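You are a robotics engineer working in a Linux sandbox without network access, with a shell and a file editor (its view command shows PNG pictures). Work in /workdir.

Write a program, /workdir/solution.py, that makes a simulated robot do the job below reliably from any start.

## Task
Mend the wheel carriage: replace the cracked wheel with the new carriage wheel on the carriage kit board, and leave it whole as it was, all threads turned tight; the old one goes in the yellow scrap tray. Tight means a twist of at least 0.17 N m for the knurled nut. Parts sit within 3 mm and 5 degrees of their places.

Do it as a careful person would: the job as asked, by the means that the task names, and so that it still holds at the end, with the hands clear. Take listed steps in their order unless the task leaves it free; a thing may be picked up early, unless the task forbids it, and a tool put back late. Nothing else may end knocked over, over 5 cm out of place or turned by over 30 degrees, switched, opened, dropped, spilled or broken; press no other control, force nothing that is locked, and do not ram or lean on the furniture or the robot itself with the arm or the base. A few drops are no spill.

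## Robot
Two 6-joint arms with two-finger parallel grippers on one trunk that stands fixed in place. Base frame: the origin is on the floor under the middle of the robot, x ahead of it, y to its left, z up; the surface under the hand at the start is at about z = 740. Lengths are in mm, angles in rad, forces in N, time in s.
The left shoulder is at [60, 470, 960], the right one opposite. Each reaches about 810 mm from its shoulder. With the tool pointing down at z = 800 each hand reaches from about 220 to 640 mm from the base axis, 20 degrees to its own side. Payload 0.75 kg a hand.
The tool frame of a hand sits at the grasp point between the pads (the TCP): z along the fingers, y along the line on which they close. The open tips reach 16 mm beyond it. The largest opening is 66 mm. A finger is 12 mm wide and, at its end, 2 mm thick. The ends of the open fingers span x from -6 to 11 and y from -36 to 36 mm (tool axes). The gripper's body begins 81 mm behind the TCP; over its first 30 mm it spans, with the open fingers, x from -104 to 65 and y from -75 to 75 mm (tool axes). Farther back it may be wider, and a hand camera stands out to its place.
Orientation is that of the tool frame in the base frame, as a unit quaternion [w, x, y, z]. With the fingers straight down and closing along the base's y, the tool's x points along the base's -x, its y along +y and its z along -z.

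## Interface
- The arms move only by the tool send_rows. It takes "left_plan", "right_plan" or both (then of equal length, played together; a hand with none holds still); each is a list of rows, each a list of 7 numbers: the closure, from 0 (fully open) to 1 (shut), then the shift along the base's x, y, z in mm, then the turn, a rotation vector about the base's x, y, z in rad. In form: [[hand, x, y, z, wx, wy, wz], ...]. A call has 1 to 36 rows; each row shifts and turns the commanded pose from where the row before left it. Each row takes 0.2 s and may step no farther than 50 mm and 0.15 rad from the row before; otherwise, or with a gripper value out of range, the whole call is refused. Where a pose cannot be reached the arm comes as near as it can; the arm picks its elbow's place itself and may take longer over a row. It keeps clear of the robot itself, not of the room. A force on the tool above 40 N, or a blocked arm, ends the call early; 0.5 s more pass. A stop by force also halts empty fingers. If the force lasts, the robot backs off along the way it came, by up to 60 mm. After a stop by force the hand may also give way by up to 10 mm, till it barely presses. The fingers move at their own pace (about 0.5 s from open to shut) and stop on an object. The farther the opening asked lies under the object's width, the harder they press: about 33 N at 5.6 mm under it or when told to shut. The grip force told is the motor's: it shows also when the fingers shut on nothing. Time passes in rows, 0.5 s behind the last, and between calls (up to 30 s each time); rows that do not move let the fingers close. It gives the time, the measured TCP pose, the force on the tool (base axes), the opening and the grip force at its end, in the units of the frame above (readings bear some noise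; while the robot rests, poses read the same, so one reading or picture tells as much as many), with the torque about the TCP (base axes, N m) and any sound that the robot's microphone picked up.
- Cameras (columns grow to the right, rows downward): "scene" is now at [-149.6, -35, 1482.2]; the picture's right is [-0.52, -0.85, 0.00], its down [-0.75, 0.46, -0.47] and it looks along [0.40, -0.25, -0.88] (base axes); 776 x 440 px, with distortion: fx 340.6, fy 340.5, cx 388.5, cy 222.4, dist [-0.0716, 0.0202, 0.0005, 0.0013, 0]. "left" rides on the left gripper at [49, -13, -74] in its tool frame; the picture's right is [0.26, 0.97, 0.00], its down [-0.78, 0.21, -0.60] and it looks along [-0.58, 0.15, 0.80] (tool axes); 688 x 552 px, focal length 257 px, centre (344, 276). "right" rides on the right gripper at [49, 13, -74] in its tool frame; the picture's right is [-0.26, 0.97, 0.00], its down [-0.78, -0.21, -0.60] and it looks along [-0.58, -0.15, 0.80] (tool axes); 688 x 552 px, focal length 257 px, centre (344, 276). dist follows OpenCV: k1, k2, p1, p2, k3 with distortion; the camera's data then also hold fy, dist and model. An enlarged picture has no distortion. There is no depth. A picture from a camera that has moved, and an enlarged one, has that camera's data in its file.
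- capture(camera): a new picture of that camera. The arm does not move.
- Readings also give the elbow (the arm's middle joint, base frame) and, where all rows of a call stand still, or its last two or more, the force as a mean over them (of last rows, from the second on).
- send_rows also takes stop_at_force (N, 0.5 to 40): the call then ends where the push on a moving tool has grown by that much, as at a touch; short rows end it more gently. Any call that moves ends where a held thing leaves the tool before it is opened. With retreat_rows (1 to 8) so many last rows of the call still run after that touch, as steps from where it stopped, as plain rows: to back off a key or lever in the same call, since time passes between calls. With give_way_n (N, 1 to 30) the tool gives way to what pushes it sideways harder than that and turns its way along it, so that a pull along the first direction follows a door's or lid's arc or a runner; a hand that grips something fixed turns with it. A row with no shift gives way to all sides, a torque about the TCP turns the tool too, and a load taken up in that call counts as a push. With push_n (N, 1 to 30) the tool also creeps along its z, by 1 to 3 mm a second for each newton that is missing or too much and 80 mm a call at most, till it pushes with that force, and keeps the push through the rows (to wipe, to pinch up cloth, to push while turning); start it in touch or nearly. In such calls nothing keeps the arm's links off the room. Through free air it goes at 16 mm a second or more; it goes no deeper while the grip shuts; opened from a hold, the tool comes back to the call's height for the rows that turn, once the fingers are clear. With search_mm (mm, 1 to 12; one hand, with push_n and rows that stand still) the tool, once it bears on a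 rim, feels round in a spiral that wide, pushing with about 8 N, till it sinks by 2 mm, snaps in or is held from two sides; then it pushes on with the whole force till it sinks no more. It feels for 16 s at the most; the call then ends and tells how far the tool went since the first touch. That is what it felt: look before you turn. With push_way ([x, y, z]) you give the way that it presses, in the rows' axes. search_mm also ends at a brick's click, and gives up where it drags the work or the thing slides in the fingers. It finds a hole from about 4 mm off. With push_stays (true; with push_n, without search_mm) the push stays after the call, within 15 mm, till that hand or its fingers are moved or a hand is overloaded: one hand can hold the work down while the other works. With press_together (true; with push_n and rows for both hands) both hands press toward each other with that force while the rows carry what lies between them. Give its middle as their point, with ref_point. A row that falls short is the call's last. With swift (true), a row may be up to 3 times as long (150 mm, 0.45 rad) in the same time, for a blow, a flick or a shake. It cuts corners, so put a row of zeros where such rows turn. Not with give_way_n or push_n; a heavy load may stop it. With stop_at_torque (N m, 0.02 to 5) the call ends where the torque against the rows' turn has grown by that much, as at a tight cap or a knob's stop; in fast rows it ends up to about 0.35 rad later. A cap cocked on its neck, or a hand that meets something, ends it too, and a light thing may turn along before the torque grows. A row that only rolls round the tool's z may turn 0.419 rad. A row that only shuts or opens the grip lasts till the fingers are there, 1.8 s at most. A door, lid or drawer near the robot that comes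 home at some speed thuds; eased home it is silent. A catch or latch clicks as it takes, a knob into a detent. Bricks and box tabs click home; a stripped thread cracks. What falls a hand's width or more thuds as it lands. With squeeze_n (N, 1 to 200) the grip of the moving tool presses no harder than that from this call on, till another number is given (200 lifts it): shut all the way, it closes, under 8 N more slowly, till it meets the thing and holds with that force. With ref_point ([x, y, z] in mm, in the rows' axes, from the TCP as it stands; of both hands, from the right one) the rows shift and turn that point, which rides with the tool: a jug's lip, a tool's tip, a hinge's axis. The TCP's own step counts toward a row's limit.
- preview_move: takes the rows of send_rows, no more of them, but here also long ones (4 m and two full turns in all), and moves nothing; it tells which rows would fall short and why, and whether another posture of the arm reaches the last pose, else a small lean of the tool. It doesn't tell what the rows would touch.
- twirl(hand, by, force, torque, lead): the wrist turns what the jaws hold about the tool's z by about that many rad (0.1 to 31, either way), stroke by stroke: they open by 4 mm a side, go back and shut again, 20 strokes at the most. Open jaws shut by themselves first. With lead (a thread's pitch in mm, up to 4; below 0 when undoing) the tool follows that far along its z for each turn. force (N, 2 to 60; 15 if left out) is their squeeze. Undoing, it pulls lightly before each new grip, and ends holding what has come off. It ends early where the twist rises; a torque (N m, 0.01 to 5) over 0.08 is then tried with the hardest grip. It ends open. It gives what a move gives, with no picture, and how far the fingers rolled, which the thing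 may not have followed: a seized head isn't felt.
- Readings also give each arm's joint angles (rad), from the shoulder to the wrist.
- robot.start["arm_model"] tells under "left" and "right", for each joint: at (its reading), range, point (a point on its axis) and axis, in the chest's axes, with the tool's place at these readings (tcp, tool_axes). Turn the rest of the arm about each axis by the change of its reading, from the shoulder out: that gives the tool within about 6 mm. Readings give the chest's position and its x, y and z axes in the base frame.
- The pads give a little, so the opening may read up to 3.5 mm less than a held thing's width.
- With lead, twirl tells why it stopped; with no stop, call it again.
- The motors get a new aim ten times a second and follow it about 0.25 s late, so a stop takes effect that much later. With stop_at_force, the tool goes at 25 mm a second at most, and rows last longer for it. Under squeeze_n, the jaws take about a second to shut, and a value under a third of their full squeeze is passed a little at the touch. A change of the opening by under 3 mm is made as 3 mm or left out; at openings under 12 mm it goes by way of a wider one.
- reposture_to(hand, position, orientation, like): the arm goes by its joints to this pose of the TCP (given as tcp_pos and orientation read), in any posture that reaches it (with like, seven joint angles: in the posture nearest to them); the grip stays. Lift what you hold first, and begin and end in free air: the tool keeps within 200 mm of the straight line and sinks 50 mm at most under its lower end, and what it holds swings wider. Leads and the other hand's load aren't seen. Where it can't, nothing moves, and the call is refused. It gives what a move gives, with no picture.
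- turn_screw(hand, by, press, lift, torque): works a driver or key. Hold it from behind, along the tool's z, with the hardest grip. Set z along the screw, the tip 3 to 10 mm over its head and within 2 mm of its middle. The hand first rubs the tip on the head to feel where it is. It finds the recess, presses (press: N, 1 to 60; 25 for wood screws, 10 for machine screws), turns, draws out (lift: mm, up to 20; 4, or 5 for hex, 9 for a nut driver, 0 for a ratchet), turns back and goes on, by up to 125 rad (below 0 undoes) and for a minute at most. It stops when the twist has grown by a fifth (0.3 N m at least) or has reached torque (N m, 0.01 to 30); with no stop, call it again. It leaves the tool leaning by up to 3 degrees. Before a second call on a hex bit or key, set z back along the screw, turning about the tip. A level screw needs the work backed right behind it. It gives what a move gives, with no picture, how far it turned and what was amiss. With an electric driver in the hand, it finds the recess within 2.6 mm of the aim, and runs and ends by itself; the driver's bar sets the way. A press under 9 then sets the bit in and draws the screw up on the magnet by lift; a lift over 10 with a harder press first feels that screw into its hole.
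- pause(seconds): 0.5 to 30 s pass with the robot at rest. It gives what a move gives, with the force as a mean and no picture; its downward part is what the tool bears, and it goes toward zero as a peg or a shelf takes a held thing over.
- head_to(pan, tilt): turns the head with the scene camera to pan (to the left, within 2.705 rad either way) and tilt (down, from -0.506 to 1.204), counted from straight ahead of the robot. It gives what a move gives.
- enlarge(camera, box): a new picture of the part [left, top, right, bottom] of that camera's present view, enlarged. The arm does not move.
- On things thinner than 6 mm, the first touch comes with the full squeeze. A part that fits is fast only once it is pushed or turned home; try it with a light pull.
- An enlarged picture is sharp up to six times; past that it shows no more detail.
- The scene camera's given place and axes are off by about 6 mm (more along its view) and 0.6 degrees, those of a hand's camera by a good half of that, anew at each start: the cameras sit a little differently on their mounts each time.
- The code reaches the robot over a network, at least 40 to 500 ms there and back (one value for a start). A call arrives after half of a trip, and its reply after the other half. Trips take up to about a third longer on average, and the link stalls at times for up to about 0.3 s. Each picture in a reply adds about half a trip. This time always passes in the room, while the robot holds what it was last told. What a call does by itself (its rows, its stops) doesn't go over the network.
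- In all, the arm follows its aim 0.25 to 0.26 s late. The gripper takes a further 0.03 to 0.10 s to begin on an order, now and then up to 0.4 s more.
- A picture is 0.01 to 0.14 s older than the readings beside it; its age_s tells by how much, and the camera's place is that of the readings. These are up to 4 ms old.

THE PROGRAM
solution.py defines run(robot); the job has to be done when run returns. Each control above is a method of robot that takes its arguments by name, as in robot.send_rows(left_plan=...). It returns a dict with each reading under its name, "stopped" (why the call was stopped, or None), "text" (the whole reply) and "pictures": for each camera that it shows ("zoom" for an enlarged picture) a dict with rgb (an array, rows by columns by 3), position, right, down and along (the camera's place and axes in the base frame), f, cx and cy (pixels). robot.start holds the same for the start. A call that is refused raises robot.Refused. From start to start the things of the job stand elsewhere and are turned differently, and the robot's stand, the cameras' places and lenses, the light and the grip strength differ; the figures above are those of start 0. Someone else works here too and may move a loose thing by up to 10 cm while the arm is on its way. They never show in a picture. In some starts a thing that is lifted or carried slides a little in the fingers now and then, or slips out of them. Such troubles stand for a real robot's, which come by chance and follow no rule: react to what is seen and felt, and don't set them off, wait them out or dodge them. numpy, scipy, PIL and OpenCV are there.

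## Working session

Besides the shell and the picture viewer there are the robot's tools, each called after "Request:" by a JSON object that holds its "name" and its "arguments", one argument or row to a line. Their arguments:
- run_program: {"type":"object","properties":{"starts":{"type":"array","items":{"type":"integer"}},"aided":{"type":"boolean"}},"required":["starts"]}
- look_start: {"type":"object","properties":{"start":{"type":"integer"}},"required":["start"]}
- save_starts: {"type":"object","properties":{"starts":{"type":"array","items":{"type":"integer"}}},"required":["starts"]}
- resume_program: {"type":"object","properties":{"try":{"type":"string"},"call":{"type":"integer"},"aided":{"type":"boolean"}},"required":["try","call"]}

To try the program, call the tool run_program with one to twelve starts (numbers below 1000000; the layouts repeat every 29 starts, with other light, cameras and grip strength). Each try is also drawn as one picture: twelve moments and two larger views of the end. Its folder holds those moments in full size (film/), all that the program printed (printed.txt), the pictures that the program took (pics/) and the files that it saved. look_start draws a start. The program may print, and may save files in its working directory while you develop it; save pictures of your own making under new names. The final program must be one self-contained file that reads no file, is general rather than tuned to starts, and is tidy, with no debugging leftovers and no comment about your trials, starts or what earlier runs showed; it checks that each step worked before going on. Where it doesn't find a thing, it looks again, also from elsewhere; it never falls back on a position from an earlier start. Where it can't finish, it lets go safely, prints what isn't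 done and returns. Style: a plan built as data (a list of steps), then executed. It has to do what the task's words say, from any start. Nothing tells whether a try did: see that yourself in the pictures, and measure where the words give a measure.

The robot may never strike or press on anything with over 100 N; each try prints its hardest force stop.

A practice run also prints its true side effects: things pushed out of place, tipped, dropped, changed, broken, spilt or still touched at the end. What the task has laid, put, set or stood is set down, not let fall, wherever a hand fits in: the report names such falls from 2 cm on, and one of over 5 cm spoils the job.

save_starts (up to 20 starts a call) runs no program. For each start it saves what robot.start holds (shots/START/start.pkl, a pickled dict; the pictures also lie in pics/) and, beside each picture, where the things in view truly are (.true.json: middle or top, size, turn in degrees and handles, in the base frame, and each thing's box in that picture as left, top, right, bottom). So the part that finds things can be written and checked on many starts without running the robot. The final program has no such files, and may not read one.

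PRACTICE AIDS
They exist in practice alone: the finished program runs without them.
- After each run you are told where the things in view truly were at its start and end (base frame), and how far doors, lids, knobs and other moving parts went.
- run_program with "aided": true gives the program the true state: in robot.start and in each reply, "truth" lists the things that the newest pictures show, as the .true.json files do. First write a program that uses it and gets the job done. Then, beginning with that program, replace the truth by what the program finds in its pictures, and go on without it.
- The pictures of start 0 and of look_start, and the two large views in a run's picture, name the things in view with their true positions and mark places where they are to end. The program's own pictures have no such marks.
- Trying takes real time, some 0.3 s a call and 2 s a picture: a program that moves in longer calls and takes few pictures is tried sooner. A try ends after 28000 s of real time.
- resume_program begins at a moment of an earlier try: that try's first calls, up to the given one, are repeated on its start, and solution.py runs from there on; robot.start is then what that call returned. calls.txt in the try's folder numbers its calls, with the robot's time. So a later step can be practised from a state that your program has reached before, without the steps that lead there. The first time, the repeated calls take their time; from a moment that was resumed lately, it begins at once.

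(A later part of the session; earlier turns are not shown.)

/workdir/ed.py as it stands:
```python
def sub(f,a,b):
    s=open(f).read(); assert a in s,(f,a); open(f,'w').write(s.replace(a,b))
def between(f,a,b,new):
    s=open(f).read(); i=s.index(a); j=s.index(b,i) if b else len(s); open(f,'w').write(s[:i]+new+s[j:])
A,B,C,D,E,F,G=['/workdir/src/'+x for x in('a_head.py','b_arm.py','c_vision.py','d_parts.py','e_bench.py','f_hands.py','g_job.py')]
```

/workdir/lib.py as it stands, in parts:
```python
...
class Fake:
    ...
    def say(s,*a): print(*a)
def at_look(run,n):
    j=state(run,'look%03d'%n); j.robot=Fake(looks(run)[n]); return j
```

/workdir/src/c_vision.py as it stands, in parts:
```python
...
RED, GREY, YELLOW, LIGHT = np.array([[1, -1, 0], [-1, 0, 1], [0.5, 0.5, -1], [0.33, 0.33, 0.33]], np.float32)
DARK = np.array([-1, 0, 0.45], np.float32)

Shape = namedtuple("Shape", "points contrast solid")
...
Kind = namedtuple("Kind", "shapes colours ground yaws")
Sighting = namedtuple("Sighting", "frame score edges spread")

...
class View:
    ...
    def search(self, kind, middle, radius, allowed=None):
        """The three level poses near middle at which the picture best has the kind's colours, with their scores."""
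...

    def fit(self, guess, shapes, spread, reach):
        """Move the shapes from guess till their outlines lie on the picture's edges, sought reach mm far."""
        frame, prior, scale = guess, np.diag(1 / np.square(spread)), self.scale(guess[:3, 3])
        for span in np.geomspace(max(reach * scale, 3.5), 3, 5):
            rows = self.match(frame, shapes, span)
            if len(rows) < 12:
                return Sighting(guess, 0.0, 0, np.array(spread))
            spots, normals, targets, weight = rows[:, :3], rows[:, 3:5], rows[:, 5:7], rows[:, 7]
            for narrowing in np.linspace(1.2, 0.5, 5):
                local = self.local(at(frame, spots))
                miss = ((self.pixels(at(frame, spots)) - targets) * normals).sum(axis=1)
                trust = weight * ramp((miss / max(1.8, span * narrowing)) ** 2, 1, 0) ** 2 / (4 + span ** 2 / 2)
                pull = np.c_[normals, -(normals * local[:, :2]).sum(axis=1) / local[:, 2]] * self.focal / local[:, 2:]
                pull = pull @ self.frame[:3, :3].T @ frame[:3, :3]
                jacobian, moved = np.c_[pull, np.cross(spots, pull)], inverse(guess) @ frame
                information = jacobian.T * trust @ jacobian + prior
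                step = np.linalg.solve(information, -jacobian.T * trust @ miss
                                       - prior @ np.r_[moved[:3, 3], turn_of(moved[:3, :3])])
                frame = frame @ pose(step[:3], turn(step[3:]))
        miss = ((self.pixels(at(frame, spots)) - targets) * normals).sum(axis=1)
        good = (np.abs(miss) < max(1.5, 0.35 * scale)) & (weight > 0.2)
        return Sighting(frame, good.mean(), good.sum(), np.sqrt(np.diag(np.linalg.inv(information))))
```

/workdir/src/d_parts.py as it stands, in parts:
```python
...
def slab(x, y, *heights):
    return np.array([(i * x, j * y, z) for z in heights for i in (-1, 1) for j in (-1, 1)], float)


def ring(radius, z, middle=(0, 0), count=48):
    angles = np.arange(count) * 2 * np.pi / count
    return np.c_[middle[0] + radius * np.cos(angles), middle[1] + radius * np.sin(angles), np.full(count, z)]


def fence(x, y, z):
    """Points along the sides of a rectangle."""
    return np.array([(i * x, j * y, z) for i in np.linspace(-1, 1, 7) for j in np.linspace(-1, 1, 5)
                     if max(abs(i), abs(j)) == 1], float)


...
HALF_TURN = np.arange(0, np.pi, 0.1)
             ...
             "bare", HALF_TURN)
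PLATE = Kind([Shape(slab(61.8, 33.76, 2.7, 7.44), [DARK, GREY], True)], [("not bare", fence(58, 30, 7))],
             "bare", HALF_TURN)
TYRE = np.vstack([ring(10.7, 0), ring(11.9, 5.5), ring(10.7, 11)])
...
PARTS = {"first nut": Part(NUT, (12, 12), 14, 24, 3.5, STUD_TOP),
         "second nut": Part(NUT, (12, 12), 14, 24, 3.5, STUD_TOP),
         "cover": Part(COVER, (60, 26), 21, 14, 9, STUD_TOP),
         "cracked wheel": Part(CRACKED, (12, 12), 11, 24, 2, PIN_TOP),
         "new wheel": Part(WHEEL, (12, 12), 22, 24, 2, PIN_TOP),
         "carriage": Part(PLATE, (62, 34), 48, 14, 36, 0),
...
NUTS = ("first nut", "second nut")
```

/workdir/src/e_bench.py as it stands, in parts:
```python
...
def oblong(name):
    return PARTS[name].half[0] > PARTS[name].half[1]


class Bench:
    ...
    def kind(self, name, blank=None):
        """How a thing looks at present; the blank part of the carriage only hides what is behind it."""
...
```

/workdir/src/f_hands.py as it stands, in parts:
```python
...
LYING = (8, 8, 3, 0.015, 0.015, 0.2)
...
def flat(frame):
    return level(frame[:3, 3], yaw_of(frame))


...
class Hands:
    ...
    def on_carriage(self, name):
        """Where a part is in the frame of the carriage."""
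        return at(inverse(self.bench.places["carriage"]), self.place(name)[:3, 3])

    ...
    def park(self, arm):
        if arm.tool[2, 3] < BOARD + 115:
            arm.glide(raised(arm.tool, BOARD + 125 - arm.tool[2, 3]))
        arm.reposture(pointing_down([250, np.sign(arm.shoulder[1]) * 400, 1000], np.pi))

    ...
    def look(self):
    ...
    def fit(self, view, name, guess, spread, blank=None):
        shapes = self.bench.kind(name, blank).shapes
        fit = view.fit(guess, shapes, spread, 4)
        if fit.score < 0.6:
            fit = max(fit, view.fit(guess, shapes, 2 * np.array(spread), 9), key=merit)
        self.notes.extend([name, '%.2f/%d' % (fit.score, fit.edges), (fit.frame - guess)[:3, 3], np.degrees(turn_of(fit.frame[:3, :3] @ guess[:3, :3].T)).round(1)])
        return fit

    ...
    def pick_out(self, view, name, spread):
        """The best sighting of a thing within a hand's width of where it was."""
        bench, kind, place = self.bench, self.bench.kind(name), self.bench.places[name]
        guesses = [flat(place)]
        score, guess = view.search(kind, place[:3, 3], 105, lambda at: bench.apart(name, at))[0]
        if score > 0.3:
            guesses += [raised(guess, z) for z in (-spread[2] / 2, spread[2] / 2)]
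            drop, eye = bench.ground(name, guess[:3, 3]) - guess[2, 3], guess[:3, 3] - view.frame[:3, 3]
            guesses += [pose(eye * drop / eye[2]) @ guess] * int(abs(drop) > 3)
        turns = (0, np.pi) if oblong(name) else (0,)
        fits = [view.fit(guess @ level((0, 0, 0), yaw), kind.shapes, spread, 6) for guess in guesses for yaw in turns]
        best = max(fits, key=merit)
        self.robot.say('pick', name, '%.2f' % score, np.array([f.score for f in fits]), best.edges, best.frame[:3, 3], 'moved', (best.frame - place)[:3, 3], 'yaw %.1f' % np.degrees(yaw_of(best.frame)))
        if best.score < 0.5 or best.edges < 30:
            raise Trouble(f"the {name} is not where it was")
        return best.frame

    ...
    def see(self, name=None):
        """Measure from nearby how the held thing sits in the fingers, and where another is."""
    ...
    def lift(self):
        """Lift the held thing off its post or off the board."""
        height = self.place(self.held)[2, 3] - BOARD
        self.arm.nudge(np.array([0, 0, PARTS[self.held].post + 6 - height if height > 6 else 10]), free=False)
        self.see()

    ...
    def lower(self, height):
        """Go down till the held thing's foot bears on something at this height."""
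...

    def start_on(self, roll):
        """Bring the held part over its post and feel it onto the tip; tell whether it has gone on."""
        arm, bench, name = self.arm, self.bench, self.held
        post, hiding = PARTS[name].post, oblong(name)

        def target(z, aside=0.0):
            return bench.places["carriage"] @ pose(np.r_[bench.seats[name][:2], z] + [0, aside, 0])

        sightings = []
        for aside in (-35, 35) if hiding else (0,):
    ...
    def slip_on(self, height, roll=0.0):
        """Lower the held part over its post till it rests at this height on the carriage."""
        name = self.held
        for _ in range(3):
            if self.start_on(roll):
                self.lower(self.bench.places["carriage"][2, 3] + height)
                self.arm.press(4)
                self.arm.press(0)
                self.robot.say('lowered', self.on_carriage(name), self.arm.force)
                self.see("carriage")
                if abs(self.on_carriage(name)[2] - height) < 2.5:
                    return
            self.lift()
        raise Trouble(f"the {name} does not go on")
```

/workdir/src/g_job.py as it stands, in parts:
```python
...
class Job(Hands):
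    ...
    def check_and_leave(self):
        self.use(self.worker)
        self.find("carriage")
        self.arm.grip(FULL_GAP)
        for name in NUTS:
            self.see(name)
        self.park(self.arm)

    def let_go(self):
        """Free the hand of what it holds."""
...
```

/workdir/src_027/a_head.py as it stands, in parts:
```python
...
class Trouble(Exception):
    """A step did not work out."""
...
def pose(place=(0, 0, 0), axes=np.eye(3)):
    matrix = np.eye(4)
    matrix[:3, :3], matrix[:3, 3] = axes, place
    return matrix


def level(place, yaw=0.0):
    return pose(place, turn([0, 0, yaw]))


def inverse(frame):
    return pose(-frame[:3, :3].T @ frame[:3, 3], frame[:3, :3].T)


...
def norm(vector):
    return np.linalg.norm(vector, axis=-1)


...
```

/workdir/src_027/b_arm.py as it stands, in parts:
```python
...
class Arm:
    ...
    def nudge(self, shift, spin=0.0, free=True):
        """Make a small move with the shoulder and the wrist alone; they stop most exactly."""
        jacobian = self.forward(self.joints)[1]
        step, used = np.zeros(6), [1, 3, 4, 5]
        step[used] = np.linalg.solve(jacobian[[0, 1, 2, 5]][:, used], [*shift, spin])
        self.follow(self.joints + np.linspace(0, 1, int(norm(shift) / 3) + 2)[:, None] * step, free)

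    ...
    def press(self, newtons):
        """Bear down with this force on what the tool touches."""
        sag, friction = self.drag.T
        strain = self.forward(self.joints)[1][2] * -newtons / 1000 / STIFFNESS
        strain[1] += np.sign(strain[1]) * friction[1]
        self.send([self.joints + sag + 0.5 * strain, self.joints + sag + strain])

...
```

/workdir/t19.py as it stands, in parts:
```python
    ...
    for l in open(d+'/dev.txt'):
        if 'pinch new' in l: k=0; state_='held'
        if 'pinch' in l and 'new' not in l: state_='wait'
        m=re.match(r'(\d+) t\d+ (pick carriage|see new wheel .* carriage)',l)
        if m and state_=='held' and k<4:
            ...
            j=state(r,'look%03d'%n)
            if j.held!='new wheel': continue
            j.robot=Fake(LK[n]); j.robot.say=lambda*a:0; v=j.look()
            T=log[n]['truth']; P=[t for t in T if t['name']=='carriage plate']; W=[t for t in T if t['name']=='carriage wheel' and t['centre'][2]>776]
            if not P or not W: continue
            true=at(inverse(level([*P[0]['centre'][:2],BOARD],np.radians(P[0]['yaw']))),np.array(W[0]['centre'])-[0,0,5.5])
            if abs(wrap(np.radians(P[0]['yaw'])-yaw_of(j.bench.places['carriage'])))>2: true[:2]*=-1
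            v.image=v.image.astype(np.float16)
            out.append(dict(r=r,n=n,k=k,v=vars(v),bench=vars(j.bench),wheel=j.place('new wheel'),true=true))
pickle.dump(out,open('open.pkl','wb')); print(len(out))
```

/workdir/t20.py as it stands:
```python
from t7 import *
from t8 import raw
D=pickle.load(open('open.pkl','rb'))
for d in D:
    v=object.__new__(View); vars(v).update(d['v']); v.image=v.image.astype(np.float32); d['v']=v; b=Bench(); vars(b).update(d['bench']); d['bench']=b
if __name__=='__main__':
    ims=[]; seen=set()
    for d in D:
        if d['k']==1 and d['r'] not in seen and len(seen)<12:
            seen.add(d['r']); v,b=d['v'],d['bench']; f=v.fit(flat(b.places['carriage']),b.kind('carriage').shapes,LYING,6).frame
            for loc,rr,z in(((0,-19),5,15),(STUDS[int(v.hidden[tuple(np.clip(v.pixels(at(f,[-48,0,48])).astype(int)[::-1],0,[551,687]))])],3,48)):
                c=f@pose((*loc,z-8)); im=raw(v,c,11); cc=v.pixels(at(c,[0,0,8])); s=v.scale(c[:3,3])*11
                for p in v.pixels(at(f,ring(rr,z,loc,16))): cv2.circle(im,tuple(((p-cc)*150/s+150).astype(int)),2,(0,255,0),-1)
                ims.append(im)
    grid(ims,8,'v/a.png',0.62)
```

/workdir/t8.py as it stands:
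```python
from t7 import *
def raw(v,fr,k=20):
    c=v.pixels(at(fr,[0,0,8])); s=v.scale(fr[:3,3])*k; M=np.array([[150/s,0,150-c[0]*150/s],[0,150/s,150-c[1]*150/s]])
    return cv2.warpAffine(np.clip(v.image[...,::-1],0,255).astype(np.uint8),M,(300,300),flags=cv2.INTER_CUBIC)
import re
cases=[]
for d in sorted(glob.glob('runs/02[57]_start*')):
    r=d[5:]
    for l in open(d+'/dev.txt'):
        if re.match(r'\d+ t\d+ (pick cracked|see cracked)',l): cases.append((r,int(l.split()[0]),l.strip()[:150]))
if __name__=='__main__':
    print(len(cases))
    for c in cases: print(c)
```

View /workdir/v/a.png

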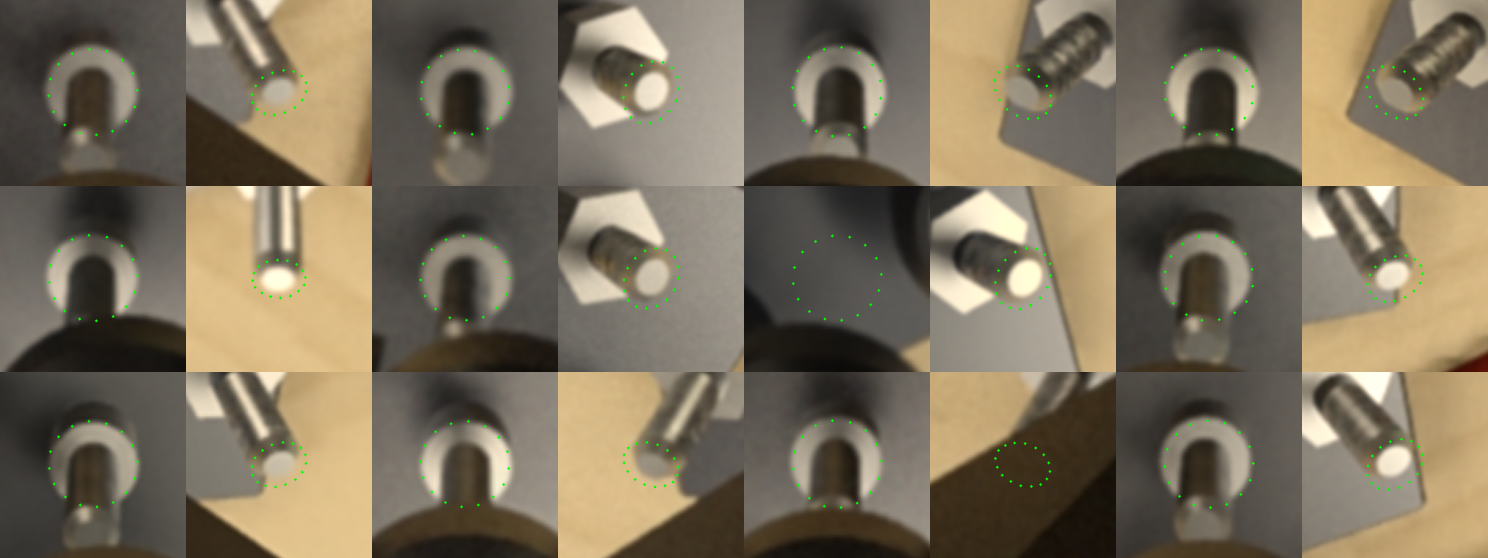

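```bash
cd /workdir && cat > t21.py <<'EOF'
from t20 import *
print({d['r']:d['bench'].seats['new wheel'] for d in D if d['bench'].seats['new wheel'][0]!=0})
NW=np.array([-0.6,0,1],np.float32)
def shapes(b,plate,extra):
    sh=b.kind('carriage').shapes[:-1]; seat=b.seats['new wheel']
    tips=[Shape(ring(1.9,STUD_TOP,s,16),GREY,False) for s in STUDS]; col=[Shape(ring(5,WHEEL_SEAT,seat[:2],24),LIGHT,False)]
    return (tips if 't' in extra else [])+sh+(col if 'c' in extra else [])+plate
hull=lambda c:[Shape(slab(61.8, 33.76, 2.7, 7.44), c, True)]; top=lambda c,z=7.44,g=0:[Shape(slab(61.8+g, 33.76+g, z), c, True)]
def ev(tag,plate,extra,show=False):
    R=[]
    for d in D:
        v,b=d['v'],d['bench']; sh=shapes(b,plate,extra); g=flat(b.places['carriage'])
        f=v.fit(g,sh,LYING,6 if d['k']==1 else 4)
        e=at(inverse(f.frame),d['wheel'][:3,3])-d['true']; R.append((*e,f.score,f.edges,d['k']))
        if show and norm(e[:2])>1.5: print('   ',d['r'],d['n'],d['k'],e,f.score)
    R=np.array(R); n=norm(R[:,:2]); print(tag,extra,'mean',R[:,:3].mean(0),'sd',R[:,:3].std(0),'lat pct',np.percentile(n,[50,90,100]),'score',np.percentile(R[:,3],[0,10,50]))
if __name__=='__main__':
    ev('old',hull([DARK,GREY]),'',True); ev('old',hull([DARK,GREY]),'tc'); ev('topNW',top(NW),'tc',True); ev('topGREY',top(GREY),'tc'); ev('hullNW',hull(NW),'tc'); ev('none',hull(None),'tc')
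EOF
python3 t21.py
```

```text
{}
    025_start1 282 2 [ 0.15 -1.99  1.08] 0.8844221105527639
    025_start1 285 3 [ 1.01 -1.93  1.77] 0.9033816425120773
    025_start1 287 4 [-0.   -2.04  1.15] 0.8606965174129353
    025_start16 232 2 [-0.2  -2.28  2.23] 0.8863636363636364
    025_start16 234 3 [ 0.31 -2.06  2.54] 0.8773584905660378
    025_start16 237 4 [ 0.46 -1.5   2.18] 0.8930232558139535
    025_start17 263 3 [ 1.29 -1.47  1.55] 0.9779735682819384
    027_start4 348 3 [-1.66 -0.7   1.15] 0.6435643564356436
    027_start6 328 3 [-0.53 -1.53  0.82] 0.7258064516129032
    027_start6 330 4 [-0.48 -2.46  0.98] 0.5760869565217391
    027_start8 224 2 [-0.78 -1.96  0.88] 0.925531914893617
    027_start8 227 3 [-0.15 -3.04  1.19] 0.9016393442622951
    028_start10 232 1 [ 1.08  2.26 -1.57] 0.7157360406091371
    028_start10 235 2 [ 1.65  1.95 -2.14] 0.7511737089201878
    028_start10 237 3 [ 1.17  2.22 -2.15] 0.7488584474885844
    028_start10 239 4 [ 0.99  1.9  -2.03] 0.7511737089201878
    028_start10 346 1 [ 2.25  2.33 -2.84] 0.7513227513227513
    028_start10 349 2 [ 1.42  1.98 -2.62] 0.7395348837209302
    028_start10 352 3 [ 2.05  1.79 -2.87] 0.7123287671232876
    028_start10 354 4 [ 1.98  1.79 -2.87] 0.7045454545454546
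    028_start10 449 1 [ 2.3   2.46 -2.37] 0.7566137566137566
    028_start10 452 2 [ 2.37  1.55 -2.77] 0.7255813953488373
    028_start10 455 3 [ 2.48  2.13 -2.78] 0.7252252252252253
    028_start10 457 4 [ 1.75  1.81 -2.77] 0.6968325791855203
    028_start14 319 4 [-0.76 -1.51  3.22] 0.8663366336633663
    028_start15 266 2 [ 0.91 -1.23  1.52] 0.9029126213592233
    028_start15 268 3 [ 0.26 -1.97  1.25] 0.9076923076923077
    028_start15 270 4 [ 0.37 -1.72  1.69] 0.89
    028_start18 286 4 [-0.29 -2.79  1.4 ] 0.7464788732394366
old  mean [ 0.13 -0.46  0.77] sd [0.86 1.19 1.46] lat pct [1.13 2.52 3.37] score [0.58 0.73 0.91]
old tc mean [ 0.05 -0.37  0.78] sd [0.84 1.18 1.3 ] lat pct [1.04 2.5  3.36] score [0.58 0.67 0.9 ]
    025_start1 285 3 [ 0.92 -1.19  2.28] 0.8114035087719298
    025_start16 228 1 [-0.15 -1.63  2.46] 0.907563025210084
    025_start16 232 2 [-0.48 -2.6   2.56] 0.8571428571428571
    025_start16 234 3 [ 0.1  -2.38  2.85] 0.8722466960352423
    025_start16 237 4 [ 0.25 -1.79  2.4 ] 0.8680851063829788
    025_start17 263 3 [ 1.74 -0.42  0.43] 0.8571428571428571
    027_start3 310 1 [-1.36 -0.98  2.69] 0.9003690036900369
    027_start4 348 3 [-1.7  -0.46  1.14] 0.8571428571428571
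    027_start7 257 1 [-0.79 -1.84  2.9 ] 0.8370786516853933
    027_start8 220 1 [-1.02 -1.39  1.91] 0.9441340782122905
    027_start8 224 2 [-1.13 -2.41  1.86] 0.9430051813471503
    027_start8 227 3 [-0.32 -3.09  2.06] 0.9835164835164835
    027_start9 307 2 [-0.95 -1.84  1.85] 0.7196652719665272
    027_start9 309 3 [-1.   -1.71  2.23] 0.7689075630252101
    027_start9 312 4 [-0.71 -1.74  2.8 ] 0.698744769874477
    028_start0 269 4 [ 0.97 -1.37  2.53] 0.7910447761194029
    028_start10 232 1 [-0.77 -1.8   3.58] 0.8238095238095238
    028_start10 235 2 [ 0.51 -1.95  2.84] 0.8431372549019608
    028_start10 239 4 [-0.13 -2.02  2.71] 0.8325358851674641
    028_start10 346 1 [ 0.41 -1.82  3.06] 0.868020304568528
    028_start10 349 2 [ 0.31 -2.06  2.25] 0.8341232227488151
    028_start10 352 3 [ 0.75 -2.29  1.9 ] 0.8349514563106796
    028_start10 354 4 [ 0.76 -2.25  1.92] 0.8382352941176471
    028_start10 449 1 [ 0.51 -1.46  3.28] 0.8706467661691543
    028_start10 452 2 [ 0.83 -2.36  2.66] 0.8394495412844036
    028_start10 455 3 [ 1.17 -1.92  2.05] 0.8325358851674641
    028_start10 457 4 [ 0.47 -2.22  2.08] 0.8349514563106796
    028_start12 245 1 [-0.5  -1.98  2.39] 0.900990099009901
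    028_start12 250 2 [-0.44 -2.63  1.95] 0.8874458874458875
    028_start12 253 3 [-0.21 -1.97  2.55] 0.8508771929824561
    028_start18 286 4 [ 0.42 -1.84  2.01] 0.7123287671232876
topNW tc mean [-0.06 -0.99  2.08] sd [0.66 0.8  0.55] lat pct [1.17 2.21 3.11] score [0.61 0.75 0.83]
topGREY tc mean [-0.19 -0.33  0.97] sd [0.64 0.47 0.45] lat pct [0.83 1.24 1.77] score [0.65 0.8  0.93]
hullNW tc mean [-0.24 -1.95  2.78] sd [0.76 1.28 1.14] lat pct [1.91 3.97 4.88] score [0.61 0.74 0.8 ]
none tc mean [-0.13 -0.54  1.15] sd [0.73 0.74 0.7 ] lat pct [0.86 1.32 5.78] score [0.16 0.83 0.9 ]
```

```bash
cd /workdir && cat > t22.py <<'EOF'
from t21 import *
for z,g in((7.44,0),(8,0),(7,0),(7.44,0.25),(8,0.25),(7,0.25),(7,-0.25)): ev('z%.1f g%.2f'%(z,g),top(GREY,z,g),'tc')
ev('g',top(GREY,7.44,0),'c'); ev('g',top(GREY,7.44,0),'')
ev('g.8',top(np.array([-0.85,0,1]),7.44,0),'tc')
EOF
python3 t22.py | tail -10
sed -e "s/'pinch new' in l/re.search('pinch \\\\w+ nut',l)/; s/'pinch' in l and 'new' not in l/'pinch' in l and 'nut' not in l/; s/see new wheel \.\* carriage/see \\\\w+ nut .* carriage/; s/if j.held!='new wheel': continue/if j.held not in NUTS or j.on_post(): continue/; s/t\['name'\]=='carriage wheel' and t\['centre'\]\[2\]>776/t['name']=='knurled nut' and t['centre'][2]>802/; s/\[0,0,5.5\]/[0,0,7]/; s/j.place('new wheel')/j.place(j.held)/; s/open.pkl/closed.pkl/; s/k<4/k<3/" t19.py > t23.py; python3 t23.py
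```

```text
z7.4 g0.00 tc mean [-0.19 -0.33  0.97] sd [0.64 0.47 0.45] lat pct [0.83 1.24 1.77] score [0.65 0.8  0.93]
z8.0 g0.00 tc mean [-0.21 -0.35  1.21] sd [0.66 0.48 0.57] lat pct [0.86 1.24 1.86] score [0.65 0.74 0.9 ]
z7.0 g0.00 tc mean [-0.17 -0.28  0.81] sd [0.64 0.49 0.47] lat pct [0.8  1.2  1.69] score [0.65 0.82 0.94]
z7.4 g0.25 tc mean [-0.17 -0.64  1.46] sd [0.58 0.49 0.44] lat pct [0.94 1.42 1.88] score [0.65 0.81 0.93]
z8.0 g0.25 tc mean [-0.21 -0.7   1.77] sd [0.61 0.49 0.61] lat pct [0.98 1.43 1.99] score [0.64 0.72 0.88]
z7.0 g0.25 tc mean [-0.15 -0.59  1.29] sd [0.58 0.51 0.44] lat pct [0.91 1.39 1.87] score [0.65 0.82 0.94]
z7.0 g-0.25 tc mean [-0.17  0.07  0.27] sd [0.7  0.49 0.51] lat pct [0.74 1.28 1.82] score [0.64 0.8  0.92]
g c mean [-0.2  -0.33  0.97] sd [0.65 0.47 0.46] lat pct [0.84 1.25 1.8 ] score [0.67 0.81 0.97]
g  mean [-0.19 -0.31  0.94] sd [0.66 0.49 0.47] lat pct [0.86 1.24 1.8 ] score [0.7  0.81 0.97]
g.8 tc mean [-0.14 -0.37  1.08] sd [0.65 0.5  0.47] lat pct [0.87 1.3  1.83] score [0.65 0.88 0.93]
133/workdir/t23.py:8: SyntaxWarning: invalid escape sequence '\w'
  if re.search('pinch \w+ nut',l): k=0; state_='held'
```

```bash
cd /workdir && sed 's/open.pkl/closed.pkl/' t20.py > t24.py && cat > t25.py <<'EOF'
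from t24 import *
hull=lambda c:[Shape(slab(61.8, 33.76, 2.7, 7.44), c, True)]; top=lambda c,z=7.44,g=0:[Shape(slab(61.8+g, 33.76+g, z), c, True)]
def ev(tag,plate,show=False):
    R=[]
    for d in D:
        v,b=d['v'],d['bench']; sh=b.kind('carriage').shapes[:-1]+plate; g=flat(b.places['carriage'])
        f=v.fit(g,sh,LYING,6 if d['k']==1 else 4)
        e=at(inverse(f.frame),d['wheel'][:3,3])-d['true']; R.append((*e,f.score,f.edges,d['k']))
        if show and norm(e[:2])>1.9: print('   ',d['r'],d['n'],d['k'],e,f.score,d['true'])
    R=np.array(R); n=norm(R[:,:2]); print(tag,'mean',np.median(R[:,:3],0),'sd',R[:,:3].std(0),'lat pct',np.percentile(n,[50,90,100]),'score',np.percentile(R[:,3],[0,10,50]))
ev('old',hull([DARK,GREY]),True); ev('top',top(GREY,7,-0.15),True); ev('none',hull(None))
EOF
python3 t25.py
```

```text
    025_start13 341 1 [-1.96 -0.05 -1.73] 0.9597156398104265 [-48.25   3.98  56.  ]
    025_start13 344 2 [-2.15 -0.52 -1.62] 0.9542857142857143 [-46.01   0.52  55.  ]
    027_start7 182 1 [-1.23 -2.4  -1.52] 0.9475409836065574 [48.75 -0.41 48.  ]
    027_start8 293 3 [-0.29 -2.34 -0.22] 1.0 [-48.13   1.99  49.  ]
    028_start14 644 2 [-2.08 -0.41  0.17] 0.9901477832512315 [48.26  0.04 54.  ]
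old mean [-0.43 -0.46 -0.21] sd [0.68 0.62 0.73] lat pct [0.89 1.57 2.69] score [0.92 0.94 0.97]
    025_start13 341 1 [-1.99 -0.05 -1.97] 0.9335180055401662 [-48.25   3.98  56.  ]
    025_start13 344 2 [-2.15 -0.68 -1.68] 0.96 [-46.01   0.52  55.  ]
    027_start7 182 1 [-1.41 -2.3  -2.  ] 0.987012987012987 [48.75 -0.41 48.  ]
    027_start8 293 3 [-0.13 -2.06 -0.08] 0.9968553459119497 [-48.13   1.99  49.  ]
    028_start14 644 2 [-1.86 -0.46 -0.82] 0.9950980392156863 [48.26  0.04 54.  ]
top mean [-0.38 -0.33 -0.66] sd [0.7  0.61 0.7 ] lat pct [0.86 1.59 2.7 ] score [0.75 0.93 0.97]
none mean [-0.38 -0.37 -0.38] sd [0.69 0.55 0.64] lat pct [0.83 1.52 2.52] score [0.88 0.93 0.97]
```

```bash
cd /workdir && python3 - <<'EOF'
import glob,re
for d in sorted(glob.glob('runs/02[78]_start*')):
    if 'start10' in d: continue
    out=[];cur=[];name=''
    for l in open(d+'/dev.txt'):
        m=re.search(r'pinch (\w+)',l)
        if m: name=m.group(1)[0]
        m=re.search(r'miss \[ *(\S+) +(\S+) +\S+ *\] (\S+) above (\S+)',l)
        if m:
            e=(float(m.group(1))**2+float(m.group(2))**2)**.5+48*abs(float(m.group(3)))/57.3; a=float(m.group(4))
            cur.append(('%.1f'%a)+('*' if (e<=1 or a<=0) and a>=-2.5 else ''))
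        if ' lowered ' in l: out.append(name+':'+' '.join(cur)); cur=[]
    print(d[9:],' | '.join(out))
EOF
```

```text
start2 n:4.0* 1.2 2.3 3.3 3.3 3.2 3.1* -5.1 | c:4.2 3.9* -6.1 | f:5.2 2.2* -4.3 | s:5.7* -2.4* -5.5
start3 n:4.5* -4.8 | c:6.4 4.3 2.8* -6.1 | f:4.7 4.0 2.5* -1.5* -2.5* | s:2.2 0.5 -0.3* -0.7* -1.7* -5.2
start4 n:5.5* -4.9 | c:6.1* -5.2 | f:5.4* -3.4 | s:7.6 1.1* -6.9
start5 n:5.2* 1.6 3.6 3.8* 1.7 2.7 4.3 2.0* 0.4* 0.2* 6.0* -3.9 | c:4.4 1.4 1.0* -7.6 | f:6.0* -2.4* -6.8 | s:5.1* -7.6
start6 n:4.3* -0.2* -5.0 | c:3.3* -3.9 | f:3.9 1.6 2.0* -3.7 | s:4.4 2.4* -9.4
start7 n:4.6* -5.4 | c:4.6 4.7* -1.1* -2.7 | c:4.9 3.7* -1.6* -2.0* -4.9 | f:4.7 4.3* -1.1* -2.7 | s:6.8* -2.4* -6.9
start8 n:3.9* -2.8 | c:5.7 3.4 3.7* -6.7 | f:4.0 0.8* -4.7 | s:5.4 3.1* -5.5
start9 n:6.3 3.4* 2.2* 2.2 2.8* -3.5 | n:5.8* 2.8 2.5 2.9 2.9* 1.4* -5.1 | c:5.2 3.8* -3.8 | f:3.8* -0.5* -0.9* -1.5* -1.6* -4.3 | s:5.4 3.8* -5.2
start0 n:5.4 1.9* -5.4 | c:4.1 4.4 5.3* -1.1* -1.9* -4.8 | f:4.4* -2.9 | s:4.2* -1.9* -5.0
start11 n:6.1 2.9 3.0* -6.4 | c:4.0 1.9* -4.4 | f:5.4 4.1* -4.5 | s:5.1* 1.0 6.0* -0.3* -1.0* -1.2* -2.3* -5.2
start12 n:3.5* -4.0 | c:6.0* -5.2 | f:5.5 1.4 0.8* -6.7
start14 n:6.0* 2.6* -3.8 | n:3.5* -2.1* -6.7 | n:2.9* -4.1 | n:4.2 2.6* -4.5 | n:3.7 3.0* 3.2 3.2* 3.2 3.3* 3.3 3.3* 3.2 3.3* 2.9* 1.7* -6.8 | c:5.2* -5.3 | f:5.8 1.9 2.6 2.8* -4.5 | s:6.2 1.8 1.8* -9.3
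start15 n:5.5 2.2 2.7* 0.8* -6.7 | c:5.3 3.6* -1.3* -2.2* -6.3 | f:5.9* -5.0 | s:6.3 4.5 3.5 2.5 2.8* -1.1* -1.5* -1.9* -3.7
start18 n:4.4* -0.2* -6.6 | c:5.0 4.7 4.7 3.5* -1.3* -2.4* -6.4 | f:3.4* -2.7 | s:4.2 1.0* -4.2
start19 n:4.6* 2.3 3.1* 2.2 3.1 3.2* -4.4 | c:3.4* -7.6 | f:6.1 1.8* -6.7 | s:3.8* -2.8
start20 n:6.6* -5.8 | c:3.6* -5.4 | f:6.2 3.4 3.5* -2.7 | s:4.6* -6.9
start21 n:4.1 3.1* -0.5* -0.6* -2.7 | c:5.3 2.5* -10.4 | f:4.4 1.5* -4.2 | s:5.7* -6.5
```

```bash
cd /workdir && cp -r src src_028 && python3 - <<'EOF'
from ed import *
sub(D,'''PLATE = Kind([Shape(slab(61.8, 33.76, 2.7, 7.44), [DARK, GREY], True)], [("not bare", fence(58, 30, 7))],
             "bare", HALF_TURN)''','''PLATE = Kind([Shape(slab(61.65, 33.6, 7), GREY, True)], [("not bare", fence(58, 30, 7))], "bare", HALF_TURN)''')
sub(C,'''DARK = np.array([-1, 0, 0.45], np.float32)
''','')
sub(C,'''    def fit(self, guess, shapes, spread, reach):
        """Move the shapes from guess till their outlines lie on the picture's edges, sought reach mm far."""
        frame, prior, scale = guess, np''','''    def fit(self, guess, shapes, spread, reach, aside=(0, 0, 0)):
        """Move the shapes from guess till their outlines lie on the picture's edges, sought reach mm far."""
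        frame, prior, scale = guess @ pose(aside), np''')
sub(C,'return Sighting(guess, 0.0, 0, np.array(spread))','return Sighting(guess, 0.0, 0)')
sub(C,'return Sighting(frame, good.mean(), good.sum(), np.sqrt(np.diag(np.linalg.inv(information))))','return Sighting(frame, good.mean(), good.sum())')
sub(C,'"frame score edges spread"','"frame score edges"')
sub(F,'''        if fit.score < 0.6:
            fit = max(fit, view.fit(guess, shapes, 2 * np.array(spread), 9), key=merit)
''','''        if fit.score < 0.65:
            fit = max(fit, view.fit(guess, shapes, 2 * np.array(spread), 10),
                      *(view.fit(guess, shapes, spread, 3, aside) for aside in ring(2.5, 0, count=4)), key=merit)
''')
sub(F,'''        best = max(fits, key=merit)
        self.robot.say('pick',''','''        if max(fits, key=merit).score < 0.65:
            fits += [self.fit(view, name, guess @ level((0, 0, 0), yaw), spread) for guess in guesses for yaw in turns]
        best = max(fits, key=merit)
        self.robot.say('pick',''')
sub(F,'''        self.arm.nudge(np.array([0, 0, PARTS[self.held].post + 6 - height if height > 6 else 10]), free=False)''',
'''        self.arm.nudge(np.array([0, 0, max(PARTS[self.held].post + 6 - height if height > 6 else 0, 10)]), free=False)''')
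sub(F,'''    def start_on(self, roll):
        """Bring the held part over its post and feel it onto the tip; tell whether it has gone on."""''','''    def start_on(self, roll, offset):
        """Bring the held part over its post, give or take offset, and feel it onto the tip; tell whether it went on."""''')
sub(F,"pose(np.r_[bench.seats[name][:2], z] + [0, aside, 0])","pose(np.r_[bench.seats[name][:2], z] + offset + [0, aside, 0])")
between(F,'''        name = self.held
        for _ in range(3):
            if self.start_on''',None,'''        name = self.held
        for offset in (np.zeros(3), *ring(1.8, 0, count=5)[::-1]):
            if self.start_on(roll, offset):
                self.lower(self.bench.places["carriage"][2, 3] + height)
                self.arm.press(4)
                self.arm.press(0)
                self.see(None if oblong(name) else "carriage")
                self.robot.say('lowered', self.on_carriage(name), self.arm.force)
                if abs(self.on_carriage(name)[2] - height) < 4.5:
                    return
            self.lift()
        raise Trouble(f"the {name} does not go on")
''')
sub(G,'''        for name in NUTS:
            self.see(name)
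        self.park(self.arm)
''','''        for name in NUTS:
            self.see(name)
            self.robot.say('final', name, self.on_carriage(name))
        self.park(self.arm)
''')
EOF
cat > t26.py <<'EOF'
from lib import *
for r,n,name in(('028_start19',227,'tray'),('028_start19',244,'cracked wheel'),('028_start10',232,'carriage')):
    j=at_look(r,n); v=j.look(); t=time.time()
    try: j.pick_out(v,name,LYING)
    except Trouble as e: print(e)
    print(time.time()-t)
for n in(237,253):
    j=at_look('028_start19',n); j.see('cracked wheel')
EOF
python3 t26.py | cut -c1-220
```

```text
pick tray 0.50 [0.31 0.31 0.14 0.14 0.13 0.13 0.32 0.32 0.36 0.36 0.36 0.36] 64 [ 470.03 -297.31  753.55] moved [13.5  -9.93  1.55] yaw -174.1
the tray is not where it was
0.446730375289917
pick cracked wheel 0.88 [0.39 0.38 0.39 0.92 0.91 0.92] 80 [ 391.45 -369.74  749.41] moved [ 1.7  -0.56 -1.2 ] yaw -136.9
0.09895849227905273
pick carriage 0.60 [0.98 0.74 0.74 0.98 0.75 0.98] 186 [ 482.64 -190.9   753.76] moved [-0.07  0.55  0.89] yaw -89.7
0.13623309135437012
see cracked wheel 0.78/100 [-0.44 -0.35 -0.1 ] [ 0.  -0.1  0.6]
see cracked wheel 0.77/99 [1.15 0.9  0.37] [ 0.  -0.1 -0.2]
```

```bash
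cd /workdir && ls && wc -l src/*.py dev.py mk.py && cat mk.py && cat dev.py
```

```text
an1.py
an2.py
an3.py
an4.py
an5.py
an6.py
an7.py
an8.py
bundle.py
cal1.py
cal2.pkl
cal2.py
cal3.pkl
cal3.py
cal4.py
cases.pkl
closed.pkl
crack.pkl
dev.py
dev2.py
devlib.py
e1.py
e10.py
e2.py
e3.py
e30.py
e31.py
e4.py
e40.py
e5.py
e6.py
e7.py
e8.py
e9.py
ed.py
hs.py
jl.py
kin.py
lg.py
lib.py
mk.py
mont.py
mv.py
open.pkl
ov.py
ov2.py
pics
runs
sh.sh
shots
sl.py
sm.sh
sol_027.py
solution.py
src
src_021
src_027
src_028
start0
t1.py
t10.py
t11.py
t12.py
t13.py
t14.py
t15.py
t16.py
t17.py
t18.py
t19.py
t2.py
t20.py
t21.py
t22.py
t23.py
t24.py
t25.py
t26.py
t3.py
t4.py
t5.py
t6.py
t7.py
t8.py
t9.py
tab.py
tt.py
v
vis.py
   67 src/a_head.py
  183 src/b_arm.py
  201 src/c_vision.py
   76 src/d_parts.py
   85 src/e_bench.py
  374 src/f_hands.py
  248 src/g_job.py
   56 dev.py
    8 mk.py
 1298 total
# python3 mk.py [extra.py] [run tag [first [last]]]
import sys,glob,pickle,base64
a=sys.argv[1:]; s=''.join(open(f).read() for f in sorted(glob.glob('src/*.py')))+open('dev.py').read()
while a and a[0].endswith('.py'): s+=open(a.pop(0)).read()
if a:
    d=sorted(glob.glob('runs/'+a[0]+'*'),key=len)[0]; b=pickle.load(open(d+'/states.pkl','rb'))[a[1]]
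    first=int(a[2]) if len(a)>2 else int(a[1][4:]); s+='\nSTATE=%r; FIRST=%d; LAST=%d\n'%(base64.b64encode(b),first,int(a[3]) if len(a)>3 else 99); print(d,'resume at call',pickle.loads(b)['n'])
open('solution.py','w').write(s); compile(s,'s','exec')


import pickle, time, base64, traceback
np.set_printoptions(precision=2,suppress=True,linewidth=220)
class Spy:
    def __init__(s,robot,n=0):
        s._r=robot; s.start=robot.start; s.Refused=robot.Refused; s.log=[]; s.n=n; s.last=robot.start; s.things=[]; s.f=open('dev.txt','w'); s.note(robot.start); s.job=None
    def note(s,r):
        if 'truth' in r: s.things=r['truth']
    def tr(s,*names): return ' '.join('%s%s y%s t%s'%(t['name'][-9:],[int(x) for x in t['centre']],t.get('yaw'),t.get('tilt')) for t in s.things if 'centre' in t and any(n in t['name'] for n in names))
    def say(s,*a):
        print(s.n,'t%.0f'%s.last['time_s'],*a,file=s.f,flush=True)
    def __getattr__(s,name):
        def call(**k):
            if name=='enlarge' and s.job: s.keep('look%03d'%(s.n+1))
            r=getattr(s._r,name)(**k); s.n+=1; s.note(r)
            if 'left_tcp_pos' in r: s.last=r
            e={a:b for a,b in r.items() if a!='pictures'}; e.update(call=name,n=s.n,args=k); s.log.append(e)
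            keys=('time_s','left_','right_','left joints','right joints','chest','head')
            x=' | '.join(l for l in r['text'].split('\n') if l.strip() and not l.startswith(keys))
            if x and name not in('enlarge','capture'): s.say('   TXT',name,x[:400])
            return r
        return call
    def keep(s,tag):
        j=s.job; idx=lambda v:('ARM',j.arms.index(v)) if isinstance(v,Arm) else v
        st={'n':s.n,'job':{k:idx(v) for k,v in vars(j).items() if k not in('robot','arms','bench')},'bench':vars(j.bench),'arms':[{k:v for k,v in vars(a).items() if k!='robot'} for a in j.arms]}
        s.__dict__.setdefault('states',{})[tag]=pickle.dumps(st)
    def save(s): pickle.dump(s.log,open('log.pkl','wb')); pickle.dump(s.__dict__.get('states',{}),open('states.pkl','wb'))
def revive(blob,robot):
    st=pickle.loads(blob); j=object.__new__(Job); j.robot=robot; j.bench=Bench(); vars(j.bench).update(st['bench']); j.arms=[]
    for d in st['arms']:
        a=object.__new__(Arm); vars(a).update(d); a.robot=robot; j.arms.append(a)
    for k,v in st['job'].items(): setattr(j,k,j.arms[v[1]] if isinstance(v,tuple) and v[:1]==('ARM',) else v)
    for a in j.arms: a.__dict__.setdefault('calibrated',a.mount is not None); a.__dict__.setdefault('adrift',False); a.__dict__.setdefault('held_gap',None)
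    j.__dict__.setdefault('askew',False)
    return j,st['n']
TRIES=3; STATE=None; FIRST=0; LAST=99
def extra(job): pass
def run(robot):
    robot=Spy(robot)
    if STATE: job,robot.n=revive(base64.b64decode(STATE),robot)
    else: job=Job(robot)
    robot.job=job
    try:
        for i,(title,action,*args) in list(enumerate(PLAN))[FIRST:LAST]:
            robot.keep('step%d'%i); robot.say('=== step',i,title)
            for attempt in range(TRIES):
                try:
                    if attempt: job.recover()
                    action(job,*args); break
                except (Trouble,robot.Refused) as e:
                    robot.say('TROUBLE',e); print(robot.n,'TROUBLE',title,e); robot.keep('trouble%d'%robot.n)
            else: return
        robot.keep('end'); robot.say('=== end'); extra(job)
    except Exception: robot.say('EXC',traceback.format_exc()[-700:]); print('EXC',traceback.format_exc()[-200:])
    finally: robot.save()
```

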